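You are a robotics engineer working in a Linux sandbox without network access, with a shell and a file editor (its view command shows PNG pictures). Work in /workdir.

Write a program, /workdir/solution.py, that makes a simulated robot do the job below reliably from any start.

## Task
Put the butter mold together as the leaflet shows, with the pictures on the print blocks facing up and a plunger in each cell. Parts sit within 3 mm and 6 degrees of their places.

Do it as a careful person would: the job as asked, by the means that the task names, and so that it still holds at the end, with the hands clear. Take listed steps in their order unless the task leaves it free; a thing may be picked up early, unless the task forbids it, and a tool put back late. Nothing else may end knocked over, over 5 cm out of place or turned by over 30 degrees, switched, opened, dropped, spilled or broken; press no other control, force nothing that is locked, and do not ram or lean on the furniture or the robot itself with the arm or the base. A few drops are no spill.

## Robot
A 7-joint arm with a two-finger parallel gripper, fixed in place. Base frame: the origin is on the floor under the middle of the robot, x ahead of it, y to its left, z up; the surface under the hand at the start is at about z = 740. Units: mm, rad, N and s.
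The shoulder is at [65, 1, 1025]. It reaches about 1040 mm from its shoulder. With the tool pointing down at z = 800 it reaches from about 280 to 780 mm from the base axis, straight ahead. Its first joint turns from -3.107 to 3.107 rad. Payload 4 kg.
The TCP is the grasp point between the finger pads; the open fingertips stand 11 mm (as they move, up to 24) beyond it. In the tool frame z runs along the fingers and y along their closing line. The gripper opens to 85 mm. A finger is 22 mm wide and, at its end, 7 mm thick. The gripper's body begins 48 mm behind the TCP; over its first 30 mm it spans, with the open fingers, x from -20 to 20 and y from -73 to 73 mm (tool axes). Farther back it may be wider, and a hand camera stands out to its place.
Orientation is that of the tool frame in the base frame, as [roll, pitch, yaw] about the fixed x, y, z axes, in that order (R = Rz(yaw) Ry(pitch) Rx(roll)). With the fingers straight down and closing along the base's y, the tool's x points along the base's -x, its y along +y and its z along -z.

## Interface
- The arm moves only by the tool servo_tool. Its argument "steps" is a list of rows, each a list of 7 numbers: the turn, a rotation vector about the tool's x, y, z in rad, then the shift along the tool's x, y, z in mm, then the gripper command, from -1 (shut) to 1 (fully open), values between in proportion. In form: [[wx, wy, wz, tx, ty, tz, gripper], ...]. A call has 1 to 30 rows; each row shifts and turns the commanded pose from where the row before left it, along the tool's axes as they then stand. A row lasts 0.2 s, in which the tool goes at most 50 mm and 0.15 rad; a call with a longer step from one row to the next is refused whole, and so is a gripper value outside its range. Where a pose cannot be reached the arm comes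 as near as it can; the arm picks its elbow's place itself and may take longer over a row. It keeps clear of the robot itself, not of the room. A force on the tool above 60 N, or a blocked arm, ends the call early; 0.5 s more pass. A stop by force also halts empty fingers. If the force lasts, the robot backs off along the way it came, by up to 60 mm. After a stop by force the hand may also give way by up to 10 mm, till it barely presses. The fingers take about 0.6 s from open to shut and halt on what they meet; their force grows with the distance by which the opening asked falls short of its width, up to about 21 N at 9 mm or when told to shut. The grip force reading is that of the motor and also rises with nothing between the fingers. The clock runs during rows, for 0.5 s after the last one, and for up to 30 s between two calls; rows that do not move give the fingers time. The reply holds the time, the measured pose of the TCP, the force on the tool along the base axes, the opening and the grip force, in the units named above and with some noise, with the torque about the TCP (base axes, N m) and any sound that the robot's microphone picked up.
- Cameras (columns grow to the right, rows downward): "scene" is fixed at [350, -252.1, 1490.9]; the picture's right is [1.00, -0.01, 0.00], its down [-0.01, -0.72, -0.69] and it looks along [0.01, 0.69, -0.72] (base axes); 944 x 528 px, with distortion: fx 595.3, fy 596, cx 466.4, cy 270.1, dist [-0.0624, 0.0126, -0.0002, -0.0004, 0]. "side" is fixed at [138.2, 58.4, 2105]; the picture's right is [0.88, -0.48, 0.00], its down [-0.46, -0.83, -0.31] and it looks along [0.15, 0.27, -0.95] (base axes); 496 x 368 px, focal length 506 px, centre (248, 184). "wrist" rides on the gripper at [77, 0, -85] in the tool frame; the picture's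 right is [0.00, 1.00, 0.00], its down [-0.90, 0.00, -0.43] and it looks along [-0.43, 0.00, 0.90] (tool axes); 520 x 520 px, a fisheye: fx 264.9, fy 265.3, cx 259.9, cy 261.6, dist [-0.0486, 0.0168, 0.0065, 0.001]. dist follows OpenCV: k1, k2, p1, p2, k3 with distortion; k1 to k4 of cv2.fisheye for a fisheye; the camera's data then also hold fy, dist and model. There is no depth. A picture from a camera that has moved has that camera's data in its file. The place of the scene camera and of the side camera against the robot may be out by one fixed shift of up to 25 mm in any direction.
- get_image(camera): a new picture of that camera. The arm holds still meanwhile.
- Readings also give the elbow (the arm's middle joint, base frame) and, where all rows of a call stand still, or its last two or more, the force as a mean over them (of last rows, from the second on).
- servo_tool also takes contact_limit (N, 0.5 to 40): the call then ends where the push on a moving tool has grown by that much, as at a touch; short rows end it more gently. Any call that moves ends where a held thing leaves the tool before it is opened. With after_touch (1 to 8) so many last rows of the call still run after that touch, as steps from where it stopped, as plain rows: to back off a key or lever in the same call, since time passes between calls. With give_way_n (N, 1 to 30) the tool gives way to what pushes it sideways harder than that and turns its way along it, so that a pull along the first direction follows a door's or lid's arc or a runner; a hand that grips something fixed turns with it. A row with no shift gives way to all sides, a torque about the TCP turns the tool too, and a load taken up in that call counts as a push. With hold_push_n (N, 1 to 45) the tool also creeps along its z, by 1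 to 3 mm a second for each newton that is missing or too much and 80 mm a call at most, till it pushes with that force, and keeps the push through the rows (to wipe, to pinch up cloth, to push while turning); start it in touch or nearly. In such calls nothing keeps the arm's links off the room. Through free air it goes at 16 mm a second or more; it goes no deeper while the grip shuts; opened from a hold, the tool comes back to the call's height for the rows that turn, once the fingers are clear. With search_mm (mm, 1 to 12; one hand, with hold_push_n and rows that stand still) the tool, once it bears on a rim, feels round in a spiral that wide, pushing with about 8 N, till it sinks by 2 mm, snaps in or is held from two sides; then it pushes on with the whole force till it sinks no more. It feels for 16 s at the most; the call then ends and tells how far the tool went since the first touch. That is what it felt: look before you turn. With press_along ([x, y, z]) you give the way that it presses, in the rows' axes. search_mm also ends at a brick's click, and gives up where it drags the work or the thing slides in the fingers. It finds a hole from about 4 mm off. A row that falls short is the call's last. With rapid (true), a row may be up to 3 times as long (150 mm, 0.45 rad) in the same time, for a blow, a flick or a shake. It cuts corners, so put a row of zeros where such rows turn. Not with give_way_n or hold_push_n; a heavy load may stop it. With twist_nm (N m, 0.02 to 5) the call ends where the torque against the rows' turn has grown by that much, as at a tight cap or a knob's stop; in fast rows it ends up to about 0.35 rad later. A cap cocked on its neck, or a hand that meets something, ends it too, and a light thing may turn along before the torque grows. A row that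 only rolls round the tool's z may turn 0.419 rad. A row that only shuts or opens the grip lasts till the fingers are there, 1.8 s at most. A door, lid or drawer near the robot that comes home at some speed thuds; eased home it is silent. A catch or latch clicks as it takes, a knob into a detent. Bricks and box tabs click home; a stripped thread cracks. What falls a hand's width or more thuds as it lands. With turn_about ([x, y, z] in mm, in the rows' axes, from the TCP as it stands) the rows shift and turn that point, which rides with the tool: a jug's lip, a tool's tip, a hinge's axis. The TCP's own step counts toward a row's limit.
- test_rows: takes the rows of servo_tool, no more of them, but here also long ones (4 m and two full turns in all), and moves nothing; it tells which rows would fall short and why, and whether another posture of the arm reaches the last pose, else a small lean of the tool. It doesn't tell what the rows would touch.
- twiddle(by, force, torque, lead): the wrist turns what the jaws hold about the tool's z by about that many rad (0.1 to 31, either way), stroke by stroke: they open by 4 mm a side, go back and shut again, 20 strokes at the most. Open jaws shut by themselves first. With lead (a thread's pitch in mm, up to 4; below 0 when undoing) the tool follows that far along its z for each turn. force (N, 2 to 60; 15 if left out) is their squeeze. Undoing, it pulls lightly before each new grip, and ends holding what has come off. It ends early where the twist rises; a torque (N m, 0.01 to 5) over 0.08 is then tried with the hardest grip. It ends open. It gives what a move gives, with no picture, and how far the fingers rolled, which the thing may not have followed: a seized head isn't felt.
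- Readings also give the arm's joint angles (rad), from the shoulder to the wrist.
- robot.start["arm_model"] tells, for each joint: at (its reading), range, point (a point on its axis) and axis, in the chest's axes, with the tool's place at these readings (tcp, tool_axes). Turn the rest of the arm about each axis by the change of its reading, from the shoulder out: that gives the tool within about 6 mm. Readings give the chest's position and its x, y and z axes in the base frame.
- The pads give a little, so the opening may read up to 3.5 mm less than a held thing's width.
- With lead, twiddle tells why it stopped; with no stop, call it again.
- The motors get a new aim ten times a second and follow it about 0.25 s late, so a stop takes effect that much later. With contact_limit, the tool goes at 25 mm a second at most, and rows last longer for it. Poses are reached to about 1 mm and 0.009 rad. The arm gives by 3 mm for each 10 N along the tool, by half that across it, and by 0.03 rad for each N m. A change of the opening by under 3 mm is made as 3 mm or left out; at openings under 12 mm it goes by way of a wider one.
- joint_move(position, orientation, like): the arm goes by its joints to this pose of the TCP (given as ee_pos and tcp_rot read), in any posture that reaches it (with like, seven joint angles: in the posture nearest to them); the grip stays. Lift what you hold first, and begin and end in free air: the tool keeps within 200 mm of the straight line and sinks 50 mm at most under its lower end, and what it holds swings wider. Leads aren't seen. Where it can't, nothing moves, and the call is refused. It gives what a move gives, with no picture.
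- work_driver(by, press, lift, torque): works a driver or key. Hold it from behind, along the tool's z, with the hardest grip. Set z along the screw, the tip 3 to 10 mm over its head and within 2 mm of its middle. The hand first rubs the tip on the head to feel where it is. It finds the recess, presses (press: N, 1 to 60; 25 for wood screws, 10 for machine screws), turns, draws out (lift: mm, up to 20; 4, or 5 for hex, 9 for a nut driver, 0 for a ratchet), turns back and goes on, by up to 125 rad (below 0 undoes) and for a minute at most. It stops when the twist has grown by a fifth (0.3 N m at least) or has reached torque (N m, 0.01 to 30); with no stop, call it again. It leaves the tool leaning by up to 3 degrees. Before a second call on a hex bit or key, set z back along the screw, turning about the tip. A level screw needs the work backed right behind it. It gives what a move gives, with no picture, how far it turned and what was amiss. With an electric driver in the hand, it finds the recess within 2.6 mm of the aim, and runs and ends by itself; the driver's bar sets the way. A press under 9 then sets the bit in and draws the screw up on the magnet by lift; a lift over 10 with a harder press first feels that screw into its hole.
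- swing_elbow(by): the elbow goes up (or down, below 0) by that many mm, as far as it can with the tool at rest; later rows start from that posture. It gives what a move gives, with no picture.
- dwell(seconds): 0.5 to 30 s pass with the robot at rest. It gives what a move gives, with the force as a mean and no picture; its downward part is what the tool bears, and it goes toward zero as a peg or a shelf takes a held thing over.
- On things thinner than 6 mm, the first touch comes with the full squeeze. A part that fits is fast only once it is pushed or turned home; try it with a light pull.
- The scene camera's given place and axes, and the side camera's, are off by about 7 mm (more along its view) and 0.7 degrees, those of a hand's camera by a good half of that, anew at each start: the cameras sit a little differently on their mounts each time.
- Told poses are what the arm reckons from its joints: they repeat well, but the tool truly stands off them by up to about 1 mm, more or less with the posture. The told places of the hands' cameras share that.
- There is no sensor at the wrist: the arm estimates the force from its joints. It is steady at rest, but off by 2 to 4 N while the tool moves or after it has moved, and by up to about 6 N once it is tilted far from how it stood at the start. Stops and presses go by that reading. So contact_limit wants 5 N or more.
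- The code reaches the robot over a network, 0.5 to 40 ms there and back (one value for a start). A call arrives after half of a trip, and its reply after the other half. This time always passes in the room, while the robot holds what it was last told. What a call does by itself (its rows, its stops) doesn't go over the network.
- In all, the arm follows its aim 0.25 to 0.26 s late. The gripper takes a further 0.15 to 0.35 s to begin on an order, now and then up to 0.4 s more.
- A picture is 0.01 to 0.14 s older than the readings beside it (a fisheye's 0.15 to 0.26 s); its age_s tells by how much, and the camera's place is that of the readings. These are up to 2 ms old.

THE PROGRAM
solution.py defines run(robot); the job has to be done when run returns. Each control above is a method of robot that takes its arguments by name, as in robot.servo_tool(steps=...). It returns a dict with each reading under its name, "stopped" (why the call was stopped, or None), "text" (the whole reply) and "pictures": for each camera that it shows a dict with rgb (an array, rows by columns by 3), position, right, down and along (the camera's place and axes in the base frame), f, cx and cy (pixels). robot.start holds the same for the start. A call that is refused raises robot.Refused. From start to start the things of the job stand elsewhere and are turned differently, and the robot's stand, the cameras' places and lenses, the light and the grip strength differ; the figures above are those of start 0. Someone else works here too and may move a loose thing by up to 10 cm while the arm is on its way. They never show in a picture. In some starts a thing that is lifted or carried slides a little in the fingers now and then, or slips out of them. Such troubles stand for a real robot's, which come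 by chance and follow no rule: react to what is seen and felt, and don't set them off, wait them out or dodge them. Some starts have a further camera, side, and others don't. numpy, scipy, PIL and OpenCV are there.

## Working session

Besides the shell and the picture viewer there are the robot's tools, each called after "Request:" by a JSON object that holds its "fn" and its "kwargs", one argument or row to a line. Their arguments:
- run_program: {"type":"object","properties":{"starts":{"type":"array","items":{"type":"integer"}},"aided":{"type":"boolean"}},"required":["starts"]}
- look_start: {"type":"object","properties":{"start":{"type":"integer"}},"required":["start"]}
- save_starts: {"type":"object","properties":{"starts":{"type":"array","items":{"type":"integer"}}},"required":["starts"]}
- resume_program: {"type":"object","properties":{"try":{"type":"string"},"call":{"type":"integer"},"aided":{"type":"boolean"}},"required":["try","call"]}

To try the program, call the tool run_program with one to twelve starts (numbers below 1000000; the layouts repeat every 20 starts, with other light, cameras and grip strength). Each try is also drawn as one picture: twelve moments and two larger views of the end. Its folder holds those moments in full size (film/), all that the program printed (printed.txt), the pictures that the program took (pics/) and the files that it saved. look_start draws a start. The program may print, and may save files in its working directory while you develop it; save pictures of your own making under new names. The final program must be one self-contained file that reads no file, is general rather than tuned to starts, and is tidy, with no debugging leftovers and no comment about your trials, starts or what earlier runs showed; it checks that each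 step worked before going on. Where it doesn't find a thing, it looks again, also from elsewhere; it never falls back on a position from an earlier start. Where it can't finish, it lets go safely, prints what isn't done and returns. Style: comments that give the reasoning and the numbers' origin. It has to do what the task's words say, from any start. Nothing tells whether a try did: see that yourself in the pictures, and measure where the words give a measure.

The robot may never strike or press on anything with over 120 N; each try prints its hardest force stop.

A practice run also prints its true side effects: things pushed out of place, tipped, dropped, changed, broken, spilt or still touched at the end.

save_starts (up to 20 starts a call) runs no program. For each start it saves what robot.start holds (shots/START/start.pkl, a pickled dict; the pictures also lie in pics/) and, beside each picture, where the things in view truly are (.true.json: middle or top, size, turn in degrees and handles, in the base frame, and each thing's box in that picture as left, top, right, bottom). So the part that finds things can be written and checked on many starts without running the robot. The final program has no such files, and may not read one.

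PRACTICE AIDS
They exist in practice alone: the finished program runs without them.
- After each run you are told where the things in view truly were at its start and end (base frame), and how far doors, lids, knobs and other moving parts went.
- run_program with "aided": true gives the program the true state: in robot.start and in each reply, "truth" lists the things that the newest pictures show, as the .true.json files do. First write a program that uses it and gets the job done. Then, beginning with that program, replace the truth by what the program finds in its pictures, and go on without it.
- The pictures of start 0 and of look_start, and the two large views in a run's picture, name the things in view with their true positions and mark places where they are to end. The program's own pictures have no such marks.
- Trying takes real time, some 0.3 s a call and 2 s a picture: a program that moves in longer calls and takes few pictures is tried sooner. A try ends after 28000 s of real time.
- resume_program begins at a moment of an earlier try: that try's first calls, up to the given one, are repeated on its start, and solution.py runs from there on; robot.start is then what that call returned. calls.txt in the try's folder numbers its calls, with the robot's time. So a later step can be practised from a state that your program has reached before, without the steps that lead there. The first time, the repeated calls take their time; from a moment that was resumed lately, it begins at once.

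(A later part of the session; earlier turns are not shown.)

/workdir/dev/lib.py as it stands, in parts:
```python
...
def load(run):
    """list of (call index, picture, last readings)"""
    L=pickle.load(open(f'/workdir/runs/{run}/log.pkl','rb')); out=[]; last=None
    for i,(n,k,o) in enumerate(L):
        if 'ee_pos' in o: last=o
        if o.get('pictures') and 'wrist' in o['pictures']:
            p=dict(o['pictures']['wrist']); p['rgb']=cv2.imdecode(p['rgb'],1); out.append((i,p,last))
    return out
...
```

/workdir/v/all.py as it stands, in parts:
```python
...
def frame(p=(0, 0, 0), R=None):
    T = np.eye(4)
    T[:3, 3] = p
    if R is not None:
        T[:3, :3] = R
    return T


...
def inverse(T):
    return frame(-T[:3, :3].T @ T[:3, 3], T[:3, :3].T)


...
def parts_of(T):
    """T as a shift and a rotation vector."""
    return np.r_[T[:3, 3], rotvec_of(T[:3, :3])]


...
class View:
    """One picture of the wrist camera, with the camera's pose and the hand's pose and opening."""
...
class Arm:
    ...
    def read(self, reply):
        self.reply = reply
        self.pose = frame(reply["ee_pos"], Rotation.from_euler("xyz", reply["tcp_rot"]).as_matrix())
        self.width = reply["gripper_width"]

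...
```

```bash
cd /workdir; cat > /tmp/mk.py <<'E'
import pickle,sys,glob,numpy as np
S=pickle.load(open('/workdir/runs/044_start216/states.pkl','rb')); c=[c for c in S if c['call']>=291 and c['what']=='search'][0]
T=[p[1] for p in c['parts'] if p[0]=='board' and p[2] is None][0]
src=''.join(open(f).read() for f in sorted(glob.glob('/workdir/src/*.py')))
open('/workdir/solution.py','w').write(src+f'''
import time
def run(robot):
    T=np.array({T.tolist()}); M=np.array({c['mount'].tolist()}); o=robot.start; w=o["gripper_width"]; V=[]
    def look(o):
        tool=frame(o["ee_pos"], Rotation.from_euler("xyz", o["tcp_rot"]).as_matrix())
        V.append(View(robot.get_image(camera="wrist")["pictures"]["wrist"], tool@M, tool, o["gripper_width"]))
    look(o)
    for more in {sys.argv[1]}:
        o=robot.servo_tool(steps=[[0,0,0,0,0,0,(w+more)/42.5-1]]); print(o["time"],o["gripper_width"],o["grip_force"])
        for k in range(6): look(o); time.sleep(0.08)
    out=[]; piv=frame((145.9*np.sign(-T[2,0]),0,31))
    for v in V:
        P,a=fit(BOARD,T,[v],[],(.1,1,1,0.005,0.003,0.05),pivot=piv,spreads=(5,3,2,1.5,1))
        if not out: T=P
        out.append(round(1000*parts_of(inverse(T)@P)[5],1))
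    print([float(x) for x in out])
''')
E
python3 /tmp/mk.py "(7,)"
```

```text
(no output)
```

Request:
{"fn": "resume_program", "kwargs": {
  "try": "044_start216",
  "call": 291
}}

```text
start 216: the program ran to its end; ended at 780 s after 8 calls; force stops 0; side effects: mold side1 is still touched; picture: runs/048_start216/film.png
truly, at the start (base frame, mm): marble mold base middle [399.0, 449.0, 752.0], turned -130.0 degrees; print block middle [573.0, 142.0, 754.0], turned -37.0 degrees; print block middle [615.0, 198.0, 754.0], turned -37.0 degrees; print block middle [657.0, 254.0, 754.0], turned -37.0 degrees; print block middle [699.0, 310.0, 754.0], turned -37.0 degrees; grooved side board middle [198.0, 675.0, 775.0], turned 44.0 degrees; grooved side board middle [240.0, 631.0, 775.0], turned 44.0 degrees; mold divider middle [216.0, 498.0, 777.0], turned 44.0 degrees; mold divider middle [255.0, 536.0, 777.0], turned 44.0 degrees; mold divider middle [295.0, 574.0, 777.0], turned 44.0 degrees; mold divider middle [335.0, 612.0, 777.0], turned 44.0 degrees; mold divider middle [375.0, 650.0, 777.0], turned 44.0 degrees; mold clamp middle [713.0, 74.0, 771.0], turned 75.0 degrees; mold clamp middle [781.0, 137.0, 769.0], turned 55.0 degrees; butter plunger middle [636.0, 95.0, 780.0], turned -37.0 degrees; butter plunger middle [678.0, 151.0, 780.0], turned -37.0 degrees
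truly, at the end (base frame, mm): marble mold base middle [399.0, 449.0, 752.0], turned -130.0 degrees; print block middle [382.0, 429.0, 769.0], turned -41.0 degrees; print block middle [415.0, 471.0, 769.0], turned -40.0 degrees; print block middle [452.0, 511.0, 769.0], turned -40.0 degrees; print block middle [347.0, 388.0, 769.0], turned -40.0 degrees; grooved side board middle [207.0, 639.0, 890.0], turned 45.0 degrees; grooved side board middle [421.0, 432.0, 785.0], turned 50.0 degrees; mold divider middle [215.0, 498.0, 777.0], turned 44.0 degrees; mold divider middle [252.0, 533.0, 777.0], turned 44.0 degrees; mold divider middle [307.0, 597.0, 768.0], turned 44.0 degrees; mold divider middle [340.0, 616.0, 779.0], turned 44.0 degrees; mold divider middle [374.0, 650.0, 777.0], turned 44.0 degrees; mold clamp middle [713.0, 74.0, 771.0], turned 75.0 degrees; mold clamp middle [781.0, 137.0, 769.0], turned 55.0 degrees; butter plunger middle [636.0, 95.0, 780.0], turned -37.0 degrees; butter plunger middle [678.0, 151.0, 780.0], turned -37.0 degrees
779.6 69.5 0.0
[0.0, -1.5, -1.9, -1.7, -0.8, -1.2, -0.1]
```

```bash
cd /workdir; ls; wc -l src/*.py; cat dev/final.py; cat dev/build.sh
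```

```text
__pycache__
bak
dev
pics
runs
shots
solution.py
src
start0
v
    12 src/00_head.py
    89 src/10_geom.py
   375 src/20_vision.py
   216 src/22_search.py
    45 src/23_calib.py
   195 src/25_parts.py
   150 src/30_arm.py
   310 src/40_bench.py
   271 src/50_plan.py
   510 src/60_job.py
  2173 total
"""src without the debugging lines -> solution.py"""
import glob, re, py_compile
text = "".join(open(f).read() for f in sorted(glob.glob("/workdir/src/*.py")))
text = "".join(l for l in text.splitlines(True) if "#DBG" not in l)
text = re.sub(r"\n{4,}", "\n\n\n", text)
open("/workdir/solution.py", "w").write(text)
py_compile.compile("/workdir/solution.py", doraise=True)
lines = text.splitlines()
print(len(lines), "lines;", sum(len(l) > 120 for l in lines), "over 120; longest", max(map(len, lines)))
#!/bin/sh
cd /workdir && cat src/*.py dev/footer.py > solution.py && python3 -m py_compile solution.py
```

```bash
cd /workdir; cp -r src bak/src10; python3 dev/final.py; wc -l solution.py; cat src/00_head.py src/10_geom.py
```

```text
2147 lines; 25 over 120; longest 137
2147 solution.py
import copy
import functools
import heapq
import itertools

import cv2
import numpy as np
from scipy import ndimage
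from scipy.optimize import least_squares
from scipy.spatial import ConvexHull, cKDTree
from scipy.spatial.transform import Rotation
VERBOSE = False  #DBG


# ---------------------------------------------------------------- poses

UP = np.array([0, 0, 1.0])


def turn(rotvec):
    return cv2.Rodrigues(np.asarray(rotvec, float))[0]


def rotvec_of(R):
    return Rotation.from_matrix(R).as_rotvec()


def frame(p=(0, 0, 0), R=None):
    T = np.eye(4)
    T[:3, 3] = p
    if R is not None:
        T[:3, :3] = R
    return T


def flat(x, y, z, yaw=0.0):
    """The pose of a thing that stands level."""
    return frame((x, y, z), turn((0, 0, yaw)))


def apply(T, points):
    return np.asarray(points, float) @ T[:3, :3].T + T[:3, 3]


def inverse(T):
    return frame(-T[:3, :3].T @ T[:3, 3], T[:3, :3].T)


def shifted(T, shift):
    """T moved along the axes of the frame that it is given in."""
    return frame(T[:3, 3] + shift, T[:3, :3])


def stepped(T, step):
    """T moved by step[:3] and turned by step[3:] in its own axes."""
    return T @ frame(step[:3], turn(step[3:]))


def parts_of(T):
    """T as a shift and a rotation vector."""
    return np.r_[T[:3, 3], rotvec_of(T[:3, :3])]


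def yaw_of(T):
    return np.arctan2(T[1, 0], T[0, 0])


def tilt_of(T):
    return np.arccos(np.clip(T[2, 2], -1, 1))


def wrap(angle, period=2 * np.pi):
    return (angle + period / 2) % period - period / 2


def hand_pose(p, heading, lean=0.0):
    """Fingers down, the camera's side towards heading; lean swings the tips that way."""
    return frame(p, turn((0, 0, heading)) @ np.diag([1.0, -1, -1]) @ turn((0, lean, 0)))


def box(x0, x1, y0, y1, z0, z1):
    return [[min(x0, x1), min(y0, y1), z0], [max(x0, x1), max(y0, y1), z1]]


def box_distance(points, boxes):
    """Distance of each point from the nearest box, below zero inside it."""
    gap = np.maximum(boxes[:, 0] - points[:, None], points[:, None] - boxes[:, 1])
    return (np.linalg.norm(np.maximum(gap, 0), axis=2) + np.minimum(gap.max(2), 0)).min(1)


def first_hit(starts, ways, boxes):
    """How many times its way each ray runs till it meets a box; infinite if it meets none."""
    ways = np.where(np.abs(ways) < 1e-9, 1e-9, ways)[:, None]
    a, b = ((boxes[:, side] - starts[:, None]) / ways for side in (0, 1))
    enter, leave = np.maximum(np.minimum(a, b).max(2), 0), np.maximum(a, b).min(2)
    return np.where(leave > enter, enter, np.inf).min(1)


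def blocked(points, eye, boxes):
    """Which of the sight lines from the points to the eye pass through a box."""
    return first_hit(points, eye - points, boxes) < 1
```

```bash
cd /workdir; cat src/20_vision.py
```

```text
# ---------------------------------------------------------------- shapes

class Shape:
    """A part as boxes and one upright round peg (radius, foot, top), with points on its edges.

    Its origin is the middle of its underside. rounding is the radius of its edges, and border is
    half the side of a square printed on its top.
    """

    def __init__(self, name, boxes, peg=None, spacing=2.5, rounding=0.0, border=None):
        self.name, self.peg, self.rounding, self.border = name, peg, rounding, border
        self.boxes = np.array(boxes, float)
        self.solid = self.boxes
        if peg:
            r, foot, top = peg
            self.solid = np.concatenate([self.boxes, [box(-r, r, -r, r, foot, top)]])
        self.height = self.solid[:, 1, 2].max()
        self.half = self.solid[:, 1, :2].max(0)
        found = [self.edge_points(b, axis, a, c, spacing)
                 for b in self.boxes for axis in range(3) for a in (0, 1) for c in (0, 1)]
        self.points, self.along, self.outward = (np.concatenate(x) for x in zip(*found))
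        self.bounds = np.array([[self.solid[:, 0].min(0), self.solid[:, 1].max(0)]])
        self.skin = np.vstack([self.outline(np.array(eye))[0][::2] for eye in ((999, 0, 0), (0, 999, 0))]
                              if peg else [self.points[::2]])
        self.core = np.array([(b.mean(0) + corner) / 2 for b in self.solid for corner in itertools.product(*b.T)])

    def edge_points(self, b, axis, side1, side2, spacing):
        """Points on one edge of a box, where it is an outer edge of the whole part too."""
        u, v = (axis + 1) % 3, (axis + 2) % 3
        length = b[1, axis] - b[0, axis]
        count = max(1, int((length - 2) / spacing), min(int(length / 1.5), 6 * (spacing <= 2)))
        points = np.zeros((count, 3))
        points[:, axis] = b[0, axis] + 1 + (np.arange(count) + 0.5) * (length - 2) / count
        points[:, u], points[:, v] = b[side1, u], b[side2, v]
        du, dv = np.eye(3)[u] * (2 * side1 - 1), np.eye(3)[v] * (2 * side2 - 1)
        for probe in (du + dv, du - dv, dv - du):
            points = points[box_distance(points + 0.1 * probe, self.boxes) > 0]
        return points, np.tile(np.eye(3)[axis], (len(points), 1)), np.tile(du + dv, (len(points), 1))

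    def outline(self, eye):
        """Points, directions and outward sides of all edges, the peg's as seen from eye."""
        if not self.peg:
            return self.points, self.along, self.outward
        r, foot, top = self.peg
        towards = np.arctan2(eye[1], eye[0])
        aside = np.arccos(min(r / max(np.hypot(eye[0], eye[1]), 1e-6), 1))
        levels = np.arange(foot + 2, top - 2, 2.5)
        rim = towards + np.linspace(aside + 0.2, 2 * np.pi - aside - 0.2, 9)
        angles = np.concatenate([np.repeat([towards - aside, towards + aside], len(levels)), rim])
        radial = np.stack([np.cos(angles), np.sin(angles), 0 * angles], 1)
        on_rim = (np.arange(len(angles)) >= 2 * len(levels))[:, None]
        points = r * radial + np.outer(np.concatenate([levels, levels, np.full(len(rim), top)]), (0, 0, 1))
        along = np.where(on_rim, np.cross((0, 0, 1), radial), (0, 0, 1))
        return (np.vstack([self.points, points]), np.vstack([self.along, along]),
                np.vstack([self.outward, radial + on_rim * (0, 0, 1)]))

    def rounded(self, points, along, outward, eye):
        """Where rounded edges show: at the outline where only one of their faces is seen, else midway."""
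        corner = (outward ** 2).sum(1, keepdims=True) > 1.5
        side = np.cross(along, eye - points)
        side *= np.sign((side * outward).sum(1, keepdims=True)) / (np.linalg.norm(side, axis=1, keepdims=True) + 1e-9)
        normal = np.where((side * outward).sum(1, keepdims=True) > 1, side, outward / np.sqrt(2))
        return points + corner * self.rounding * (normal - outward)

    def print_lines(self):
        """Points and directions of the printed square, short of its round corners."""
        quarters = [turn((0, 0, k * np.pi / 2)) for k in range(4)]
        side = [(self.border, y, self.height) for y in np.linspace(3 - self.border, self.border - 3, 16)]
        return np.vstack([side @ R.T for R in quarters]), np.repeat([R[:, 1] for R in quarters], len(side), axis=0)

    def flipped(self, T, axis):
        """T with the shape turned over about one of its axes, so that it takes up the same room."""
        middle = frame(self.bounds[0].mean(0))
        return stepped(T @ middle, np.pi * np.eye(6)[3 + axis]) @ inverse(middle)

    def cover(self):
        """Boxes that hide what lies behind them; the peg as a cross that stays inside its outline."""
        if not self.peg:
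            return self.boxes
        r, foot, top = self.peg
        return np.concatenate([self.boxes, [box(-a * r, a * r, -b * r, b * r, foot, top - 0.5)
                                            for a, b in ((0.92, 0.38), (0.7, 0.7), (0.38, 0.92))]])


class Thing:
    """A shape at a pose."""

    def __init__(self, shape, T):
        self.shape, self.T = shape, T

    def gap(self, other, far=25.0):
        """The distance between the two things, up to far; below zero where they overlap."""
        least = far
        for a, b in ((self, other), (other, self)):
            relative = inverse(b.T) @ a.T
            low, high = a.shape.bounds[0]
            middle, half = apply(relative, (low + high) / 2), np.abs(relative[:3, :3]) @ (high - low) / 2
            if box_distance(middle[None], b.shape.bounds + [-half, half])[0] > far:
                return far
            points = apply(relative, a.shape.skin)
            points = points[box_distance(points, b.shape.bounds) < far]
            if len(points):
                least = min(least, box_distance(points, b.shape.solid).min())
        return least

    def share_in(self, other):
        """How much of this thing lies inside the other. gap goes by edges, so it misses two things in one place."""
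        return (box_distance(apply(inverse(other.T) @ self.T, self.shape.core), other.shape.solid) < 0).mean()


def fingertip(width):
    """How far the tips stand beyond the TCP: they swing on 57 mm links, from 11 mm open to 24 shut."""
    return 11 + 0.955 * (np.sqrt(57.15 ** 2 - (width / 2 - 4.9) ** 2) - 43.0)


def hand_boxes(width):
    """The hand at this opening in the tool frame, as measured in pictures. The first four are the fingers."""
    tip, w = fingertip(width), width / 2
    boxes = [box(-11, 11, s * w, s * (w + 7), tip - 40, tip) for s in (-1, 1)]
    boxes += [box(-9, 9, s * (w + 7), s * (w + 13), tip - 40, tip - 4) for s in (-1, 1)]
    boxes += [box(-20, 20, s * w, s * (w + 15), tip - 55, tip - 39) for s in (-1, 1)]
    boxes += [box(-14, 14, s * w, s * (w + 31), tip - 62, tip - 41) for s in (-1, 1)]
    boxes += [box(-20, 20, s * 0.7 * w, s * (w + 10), -100, tip - 55) for s in (-1, 1)]
    knuckles = max(w + 31, 66)
    return np.array(boxes + [
        box(-20, 20, -20, 20, -100, -48),
        box(-14, 14, -knuckles, knuckles, -110, -55), box(-55, 42, -42, 42, -310, -78),
        box(42, 103, -17, 17, -125, -76), box(30, 78, -48, 48, -170, -130)], float)


@functools.lru_cache(None)
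def hand_shape(width):
    return Shape("hand", hand_boxes(width))


# ---------------------------------------------------------------- pictures

class View:
    """One picture of the wrist camera, with the camera's pose and the hand's pose and opening."""

    def __init__(self, picture, camera, tool, width):
        self.rgb, self.camera, self.tool, self.width = picture["rgb"], camera, tool, width
        self.focal = np.array([picture["f"], picture["fy"]])
        self.centre = np.array([picture["cx"], picture["cy"]])
        self.dist = picture["dist"]
        self.smooth = cv2.GaussianBlur(self.rgb.astype(np.float32), (0, 0), 0.7)
        self.layers = [self.smooth]

    def shared_with(self, other):
        """A view with only the edges that both pictures have: those of the hand and of what it holds."""
        both = copy.copy(self)
        both.layers = self.layers + other.layers
        return both

    @property
    def eye(self):
        return self.camera[:3, 3]

    def project(self, points):
        c = (points - self.eye) @ self.camera[:3, :3]
        r = np.hypot(c[..., 0], c[..., 1]) + 1e-9
        return self.centre + self.focal * c[..., :2] * (self.radius(np.arctan2(r, c[..., 2])) / r)[..., None]

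    def radius(self, angle):
        """OpenCV's fisheye model."""
        a2, k = np.minimum(angle, 1.3) ** 2, self.dist
        return angle * (1 + a2 * (k[0] + a2 * (k[1] + a2 * (k[2] + a2 * k[3]))))

    def rays(self):
        """The sight lines of every second pixel."""
        rows, columns = self.rgb.shape[:2]
        pixels = (np.dstack(np.meshgrid(np.arange(0, columns, 2), np.arange(0, rows, 2))) - self.centre) / self.focal
        r, angles = np.linalg.norm(pixels, axis=2) + 1e-9, np.linspace(0, 1.6, 200)
        angle = np.interp(r, self.radius(angles), angles)
        return np.dstack([pixels * (np.sin(angle) / r)[..., None], np.cos(angle)]) @ self.camera[:3, :3].T

    def inside(self, pixels, margin=6):
        size = np.array(self.rgb.shape[1::-1])
        # The fisheye's image circle has a radius of some 280 px.
        return (((pixels > margin) & (pixels < size - 1 - margin)).all(-1)
                & (np.linalg.norm(pixels - self.centre, axis=-1) < 278 - margin))

    def sample(self, pixels, image=None):
        pixels = pixels.astype(np.float32)
        image = self.smooth if image is None else image
        return cv2.remap(image, pixels[..., 0], pixels[..., 1], cv2.INTER_LINEAR, borderMode=cv2.BORDER_REPLICATE)

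    def shows(self, points, others=(), slack=1.0):
        """Which points are in the picture and hidden neither by the hand nor by the other things."""
        ok = self.inside(self.project(points))
        for T, boxes in [(thing.T, thing.shape.cover()) for thing in others] + [(self.tool, hand_boxes(self.width)[:-2])]:
            back = inverse(T)
            ok[ok] = ~blocked(apply(back, points[ok]), apply(back, self.eye), boxes + [[-slack], [slack]])
        return ok


class Edges:
    """The edges of a shape that one view shows, and the picture's contrast across each."""

    STEP = 0.5

    def __init__(self, shape, T, view, others, reach):
        eye = apply(inverse(T), view.eye)
        points, along, outward = shape.outline(eye)
        printed = np.zeros(len(points), bool)
        if shape.border and eye[2] - shape.height > 0.5 * np.linalg.norm(eye) and np.linalg.norm(eye) < 0.8 * view.focal[0]:
            # From close by, the printed square is crisper than the rounded edges next to it, and takes their place.
            lower = points[:, 2] < shape.height - 0.5
            lines, ways = shape.print_lines()
            points, along = np.vstack([points[lower], lines]), np.vstack([along[lower], ways])
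            outward = np.vstack([outward[lower], np.tile((0, 0, 1), (len(lines), 1))])
            printed = np.arange(len(points)) >= lower.sum()
        seen = ~blocked(points + 0.05 * outward, eye, shape.cover())
        seen[seen] = view.shows(apply(T, points[seen]), others)
        points, along, printed = shape.rounded(points, along, outward, eye)[seen], along[seen], printed[seen]
        pixels = view.project(apply(T, points))
        tangent = view.project(apply(T, points + along)) - pixels
        scale = np.linalg.norm(tangent, axis=1)
        keep = scale > 0.2
        self.view, self.points, self.pixels = view, points[keep], pixels[keep]
        tangent = tangent[keep] / scale[keep, None]
        self.normal = tangent[:, ::-1] * (-1, 1)
        self.offsets = np.arange(-reach, reach + 0.01, self.STEP)
        self.contrast = np.zeros((len(self.points), len(self.offsets)), np.float32)
        self.crowded = np.zeros(len(self.points), bool)
        if not len(self.points):
            return
        across = np.arange(-reach - self.STEP, reach + self.STEP + 0.01, self.STEP)
        lines = self.pixels[:, None] + across[None, :, None] * self.normal[:, None]
        self.contrast += 1
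        for layer in view.layers:
            colours = sum(view.sample(lines + side * tangent[:, None], layer) for side in (-1.2, 0, 1.2)) / 3
            steps = np.linalg.norm(colours[:, 2:] - colours[:, :-2], axis=2) / np.sqrt(3)
            # A printed line is a dip in brightness, not a step.
            dips = 8 * np.maximum(cv2.blur(np.diff(colours.mean(2), 2, axis=1), (3, 1)), 0)
            self.contrast *= np.where(printed[keep, None], dips, steps) ** (1 / len(view.layers))
        # Two edges under 3.5 px apart blur into each other, so neither shows its true place.
        i, j = cKDTree(self.pixels).query_pairs(4.5, output_type="ndarray").T
        offside = np.linalg.norm(np.cross(self.points[j] - self.points[i], along[keep][i]), axis=1)
        close = ((np.abs(((self.pixels[j] - self.pixels[i]) * self.normal[i]).sum(1)) < 3.5) & (offside > 1.5)
                 & (np.abs((tangent[i] * tangent[j]).sum(1)) > 0.9))
        self.crowded[i[close]] = self.crowded[j[close]] = True

    def moves(self, T, camera_step=None):
        """How far each edge moves across itself in the picture if the part stands at T."""
        points = apply(T, self.points)
        if camera_step is not None:
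            camera = self.view.camera
            points = apply(camera @ inverse(stepped(camera, camera_step)), points)
        return ((self.view.project(points) - self.pixels) * self.normal).sum(1)

    def slopes(self, T, pivot=np.eye(4)):
        return np.stack([self.moves(stepped(T @ pivot, step) @ inverse(pivot)) for step in np.eye(6) * 1e-3], 1) / 1e-3

    def peaks(self, spread):
        """The offset of the likeliest picture edge for each model edge, and its contrast."""
        c = self.contrast
        summit = (c[:, 1:-1] >= c[:, :-2]) & (c[:, 1:-1] > c[:, 2:])
        score = summit * np.sqrt(c[:, 1:-1]) * np.exp(-0.5 * (self.offsets[1:-1] / spread) ** 2)
        best, rows = score.argmax(1) + 1, np.arange(len(c))
        left, middle, right = c[rows, best - 1], c[rows, best], c[rows, best + 1]
        fine = 0.5 * (left - right) / np.minimum(left - 2 * middle + right, -1e-6)
        return self.offsets[best] + self.STEP * np.clip(fine, -1, 1), middle * (score.max(1, initial=0) > 0)

    def weights(self, spread):
        offset, contrast = self.peaks(spread)
        weight = contrast ** 2 / (contrast ** 2 + 16) / (1 + (offset / (0.4 * spread)) ** 2) ** 2
        return offset, weight * np.where(self.crowded, 0.1, 1)


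def snap(shape, T, views, others, ranges, pivot=np.eye(4)):
    """The pose whose edges meet the most contrast, within the ranges along and about the axes of pivot."""
    ranges = np.asarray(ranges, float)
    travels = ranges * np.repeat([1, max(*shape.half, shape.height / 2)], 3)
    reach = min(45, int(1.5 * travels.max() * max(v.focal[0] / np.linalg.norm(v.eye - T[:3, 3]) for v in views)) + 6)
    # Trials lie 0.7 mm apart, or as much wider as keeps their number under 30000.
    for spacing in 0.7 * 1.15 ** np.arange(30):
        counts = 2 * np.ceil(travels / spacing).astype(int) + 1
        if counts.prod() < 30000:
            break
    trials = np.array(list(itertools.product(*(np.linspace(-r, r, n) for r, n in zip(ranges, counts)))))
    # Of two poses that look alike, the nearer one wins.
    scores = -2 * ((trials / (ranges + 1e-9)) ** 2).sum(1)
    for view in views:
        edges = Edges(shape, T, view, others, reach)
        some = np.arange(0, len(edges.points), len(edges.points) // 200 + 1)
        if len(some):
            contrast = np.sqrt(cv2.GaussianBlur(edges.contrast[some], (7, 1), 1.5))
            index = (trials @ edges.slopes(T, pivot)[some].T + reach) / Edges.STEP
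            index = np.clip(np.rint(index).astype(int), 0, contrast.shape[1] - 1)
            scores += (contrast - contrast.mean(1, keepdims=True))[np.arange(len(some)), index].sum(1)
    return stepped(T @ pivot, trials[scores.argmax()]) @ inverse(pivot)


def level_ranges(shape, shift):
    """Ranges for snap within which a standing thing's ends move by shift."""
    return shift, shift, 0, 0, 0, shift / shape.half.max()


def fit(shape, T, views, others, doubt, prior=None, pivot=np.eye(4), spreads=(2.5, 1.5, 1.0, 0.8)):
    """Lays the shape's edges onto those in the views.

    doubt says how far the pose may be from the prior, along and about the axes of pivot, a frame
    that rides with the shape. Returns the pose and the agreement there.
    """
    prior = T if prior is None else prior
    stiffness = np.diag(1 / np.asarray(doubt, float) ** 2)
    for spread in spreads:
        away = inverse(prior @ pivot) @ T @ pivot
        H, g = stiffness.copy(), -stiffness @ parts_of(away)
        for view in views:
            edges = Edges(shape, T, view, others, int(2.5 * spread) + 1)
            if len(edges.points):
                offset, weight = edges.weights(spread)
                J = edges.slopes(T, pivot)
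                # Neighbouring points err alike, so each counts as good to a whole pixel only.
                H += J.T @ (J * weight[:, None])
                g += J.T @ (offset * weight)
        T = stepped(T @ pivot, np.linalg.solve(H, g)) @ inverse(pivot)
    return T, agreement(shape, T, views, others)


def support(shape, T, views, others):
    """How many points on the shape's visible edges lie on an edge in the pictures, and how many there are."""
    hits = total = 0
    for view in views:
        edges = Edges(shape, T, view, others, 3)
        if len(edges.points):
            offset, contrast = edges.peaks(1.5)
            clear = ~edges.crowded
            hits += ((np.abs(offset) < 1.0) & (contrast > 2.5))[clear].sum()
            total += clear.sum()
    return hits, total


def agreement(shape, T, views, others):
    hits, total = support(shape, T, views, others)
    return hits / max(total, 25)


def evidence(shape, T, views, others):
    """Like agreement, but it takes a good many points to reach a high value."""
    hits, total = support(shape, T, views, others)
    return hits / (total + 40)


def ink(shape, T, views, others):
    """The share of dark dots in the middle of the shape's top, from the squarest view of it; None if it is hidden."""
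    line = np.linspace(-13, 13, 18)
    points = apply(T, [(x, y, shape.height + 0.2) for x in line for y in line])
    best, share = 0.25, None
    for view in views:
        seen, sight = view.shows(points, others), view.eye - points.mean(0)
        quality = seen.mean() * sight @ T[:3, 2] / np.linalg.norm(sight)
        if quality > best:
            greys = view.sample(view.project(points[seen])[None])[0].mean(1)
            best, share = quality, (greys < 0.8 * np.quantile(greys, 0.8)).mean()
    return share


def advantage(shape, T, rival, view, others):
    """How many more edge points the view bears out for T than for rival.

    Only points count that the two poses put over 2 px apart: gloss and shade shift an edge by up to a pixel.
    """
    total = 0
    for sign, a, b in ((1, T, rival), (-1, rival, T)):
        edges = Edges(shape, a, view, others, 30)
        if len(edges.points):
            moves = edges.moves(b)
            here, there = ((edges.contrast * (np.abs(edges.offsets - at[:, None]) < 0.6)).max(1) for at in (0 * moves, moves))
            total += sign * ((here - there) / (here + there + 3))[np.abs(moves) > 2].sum()
    return total / 2
```

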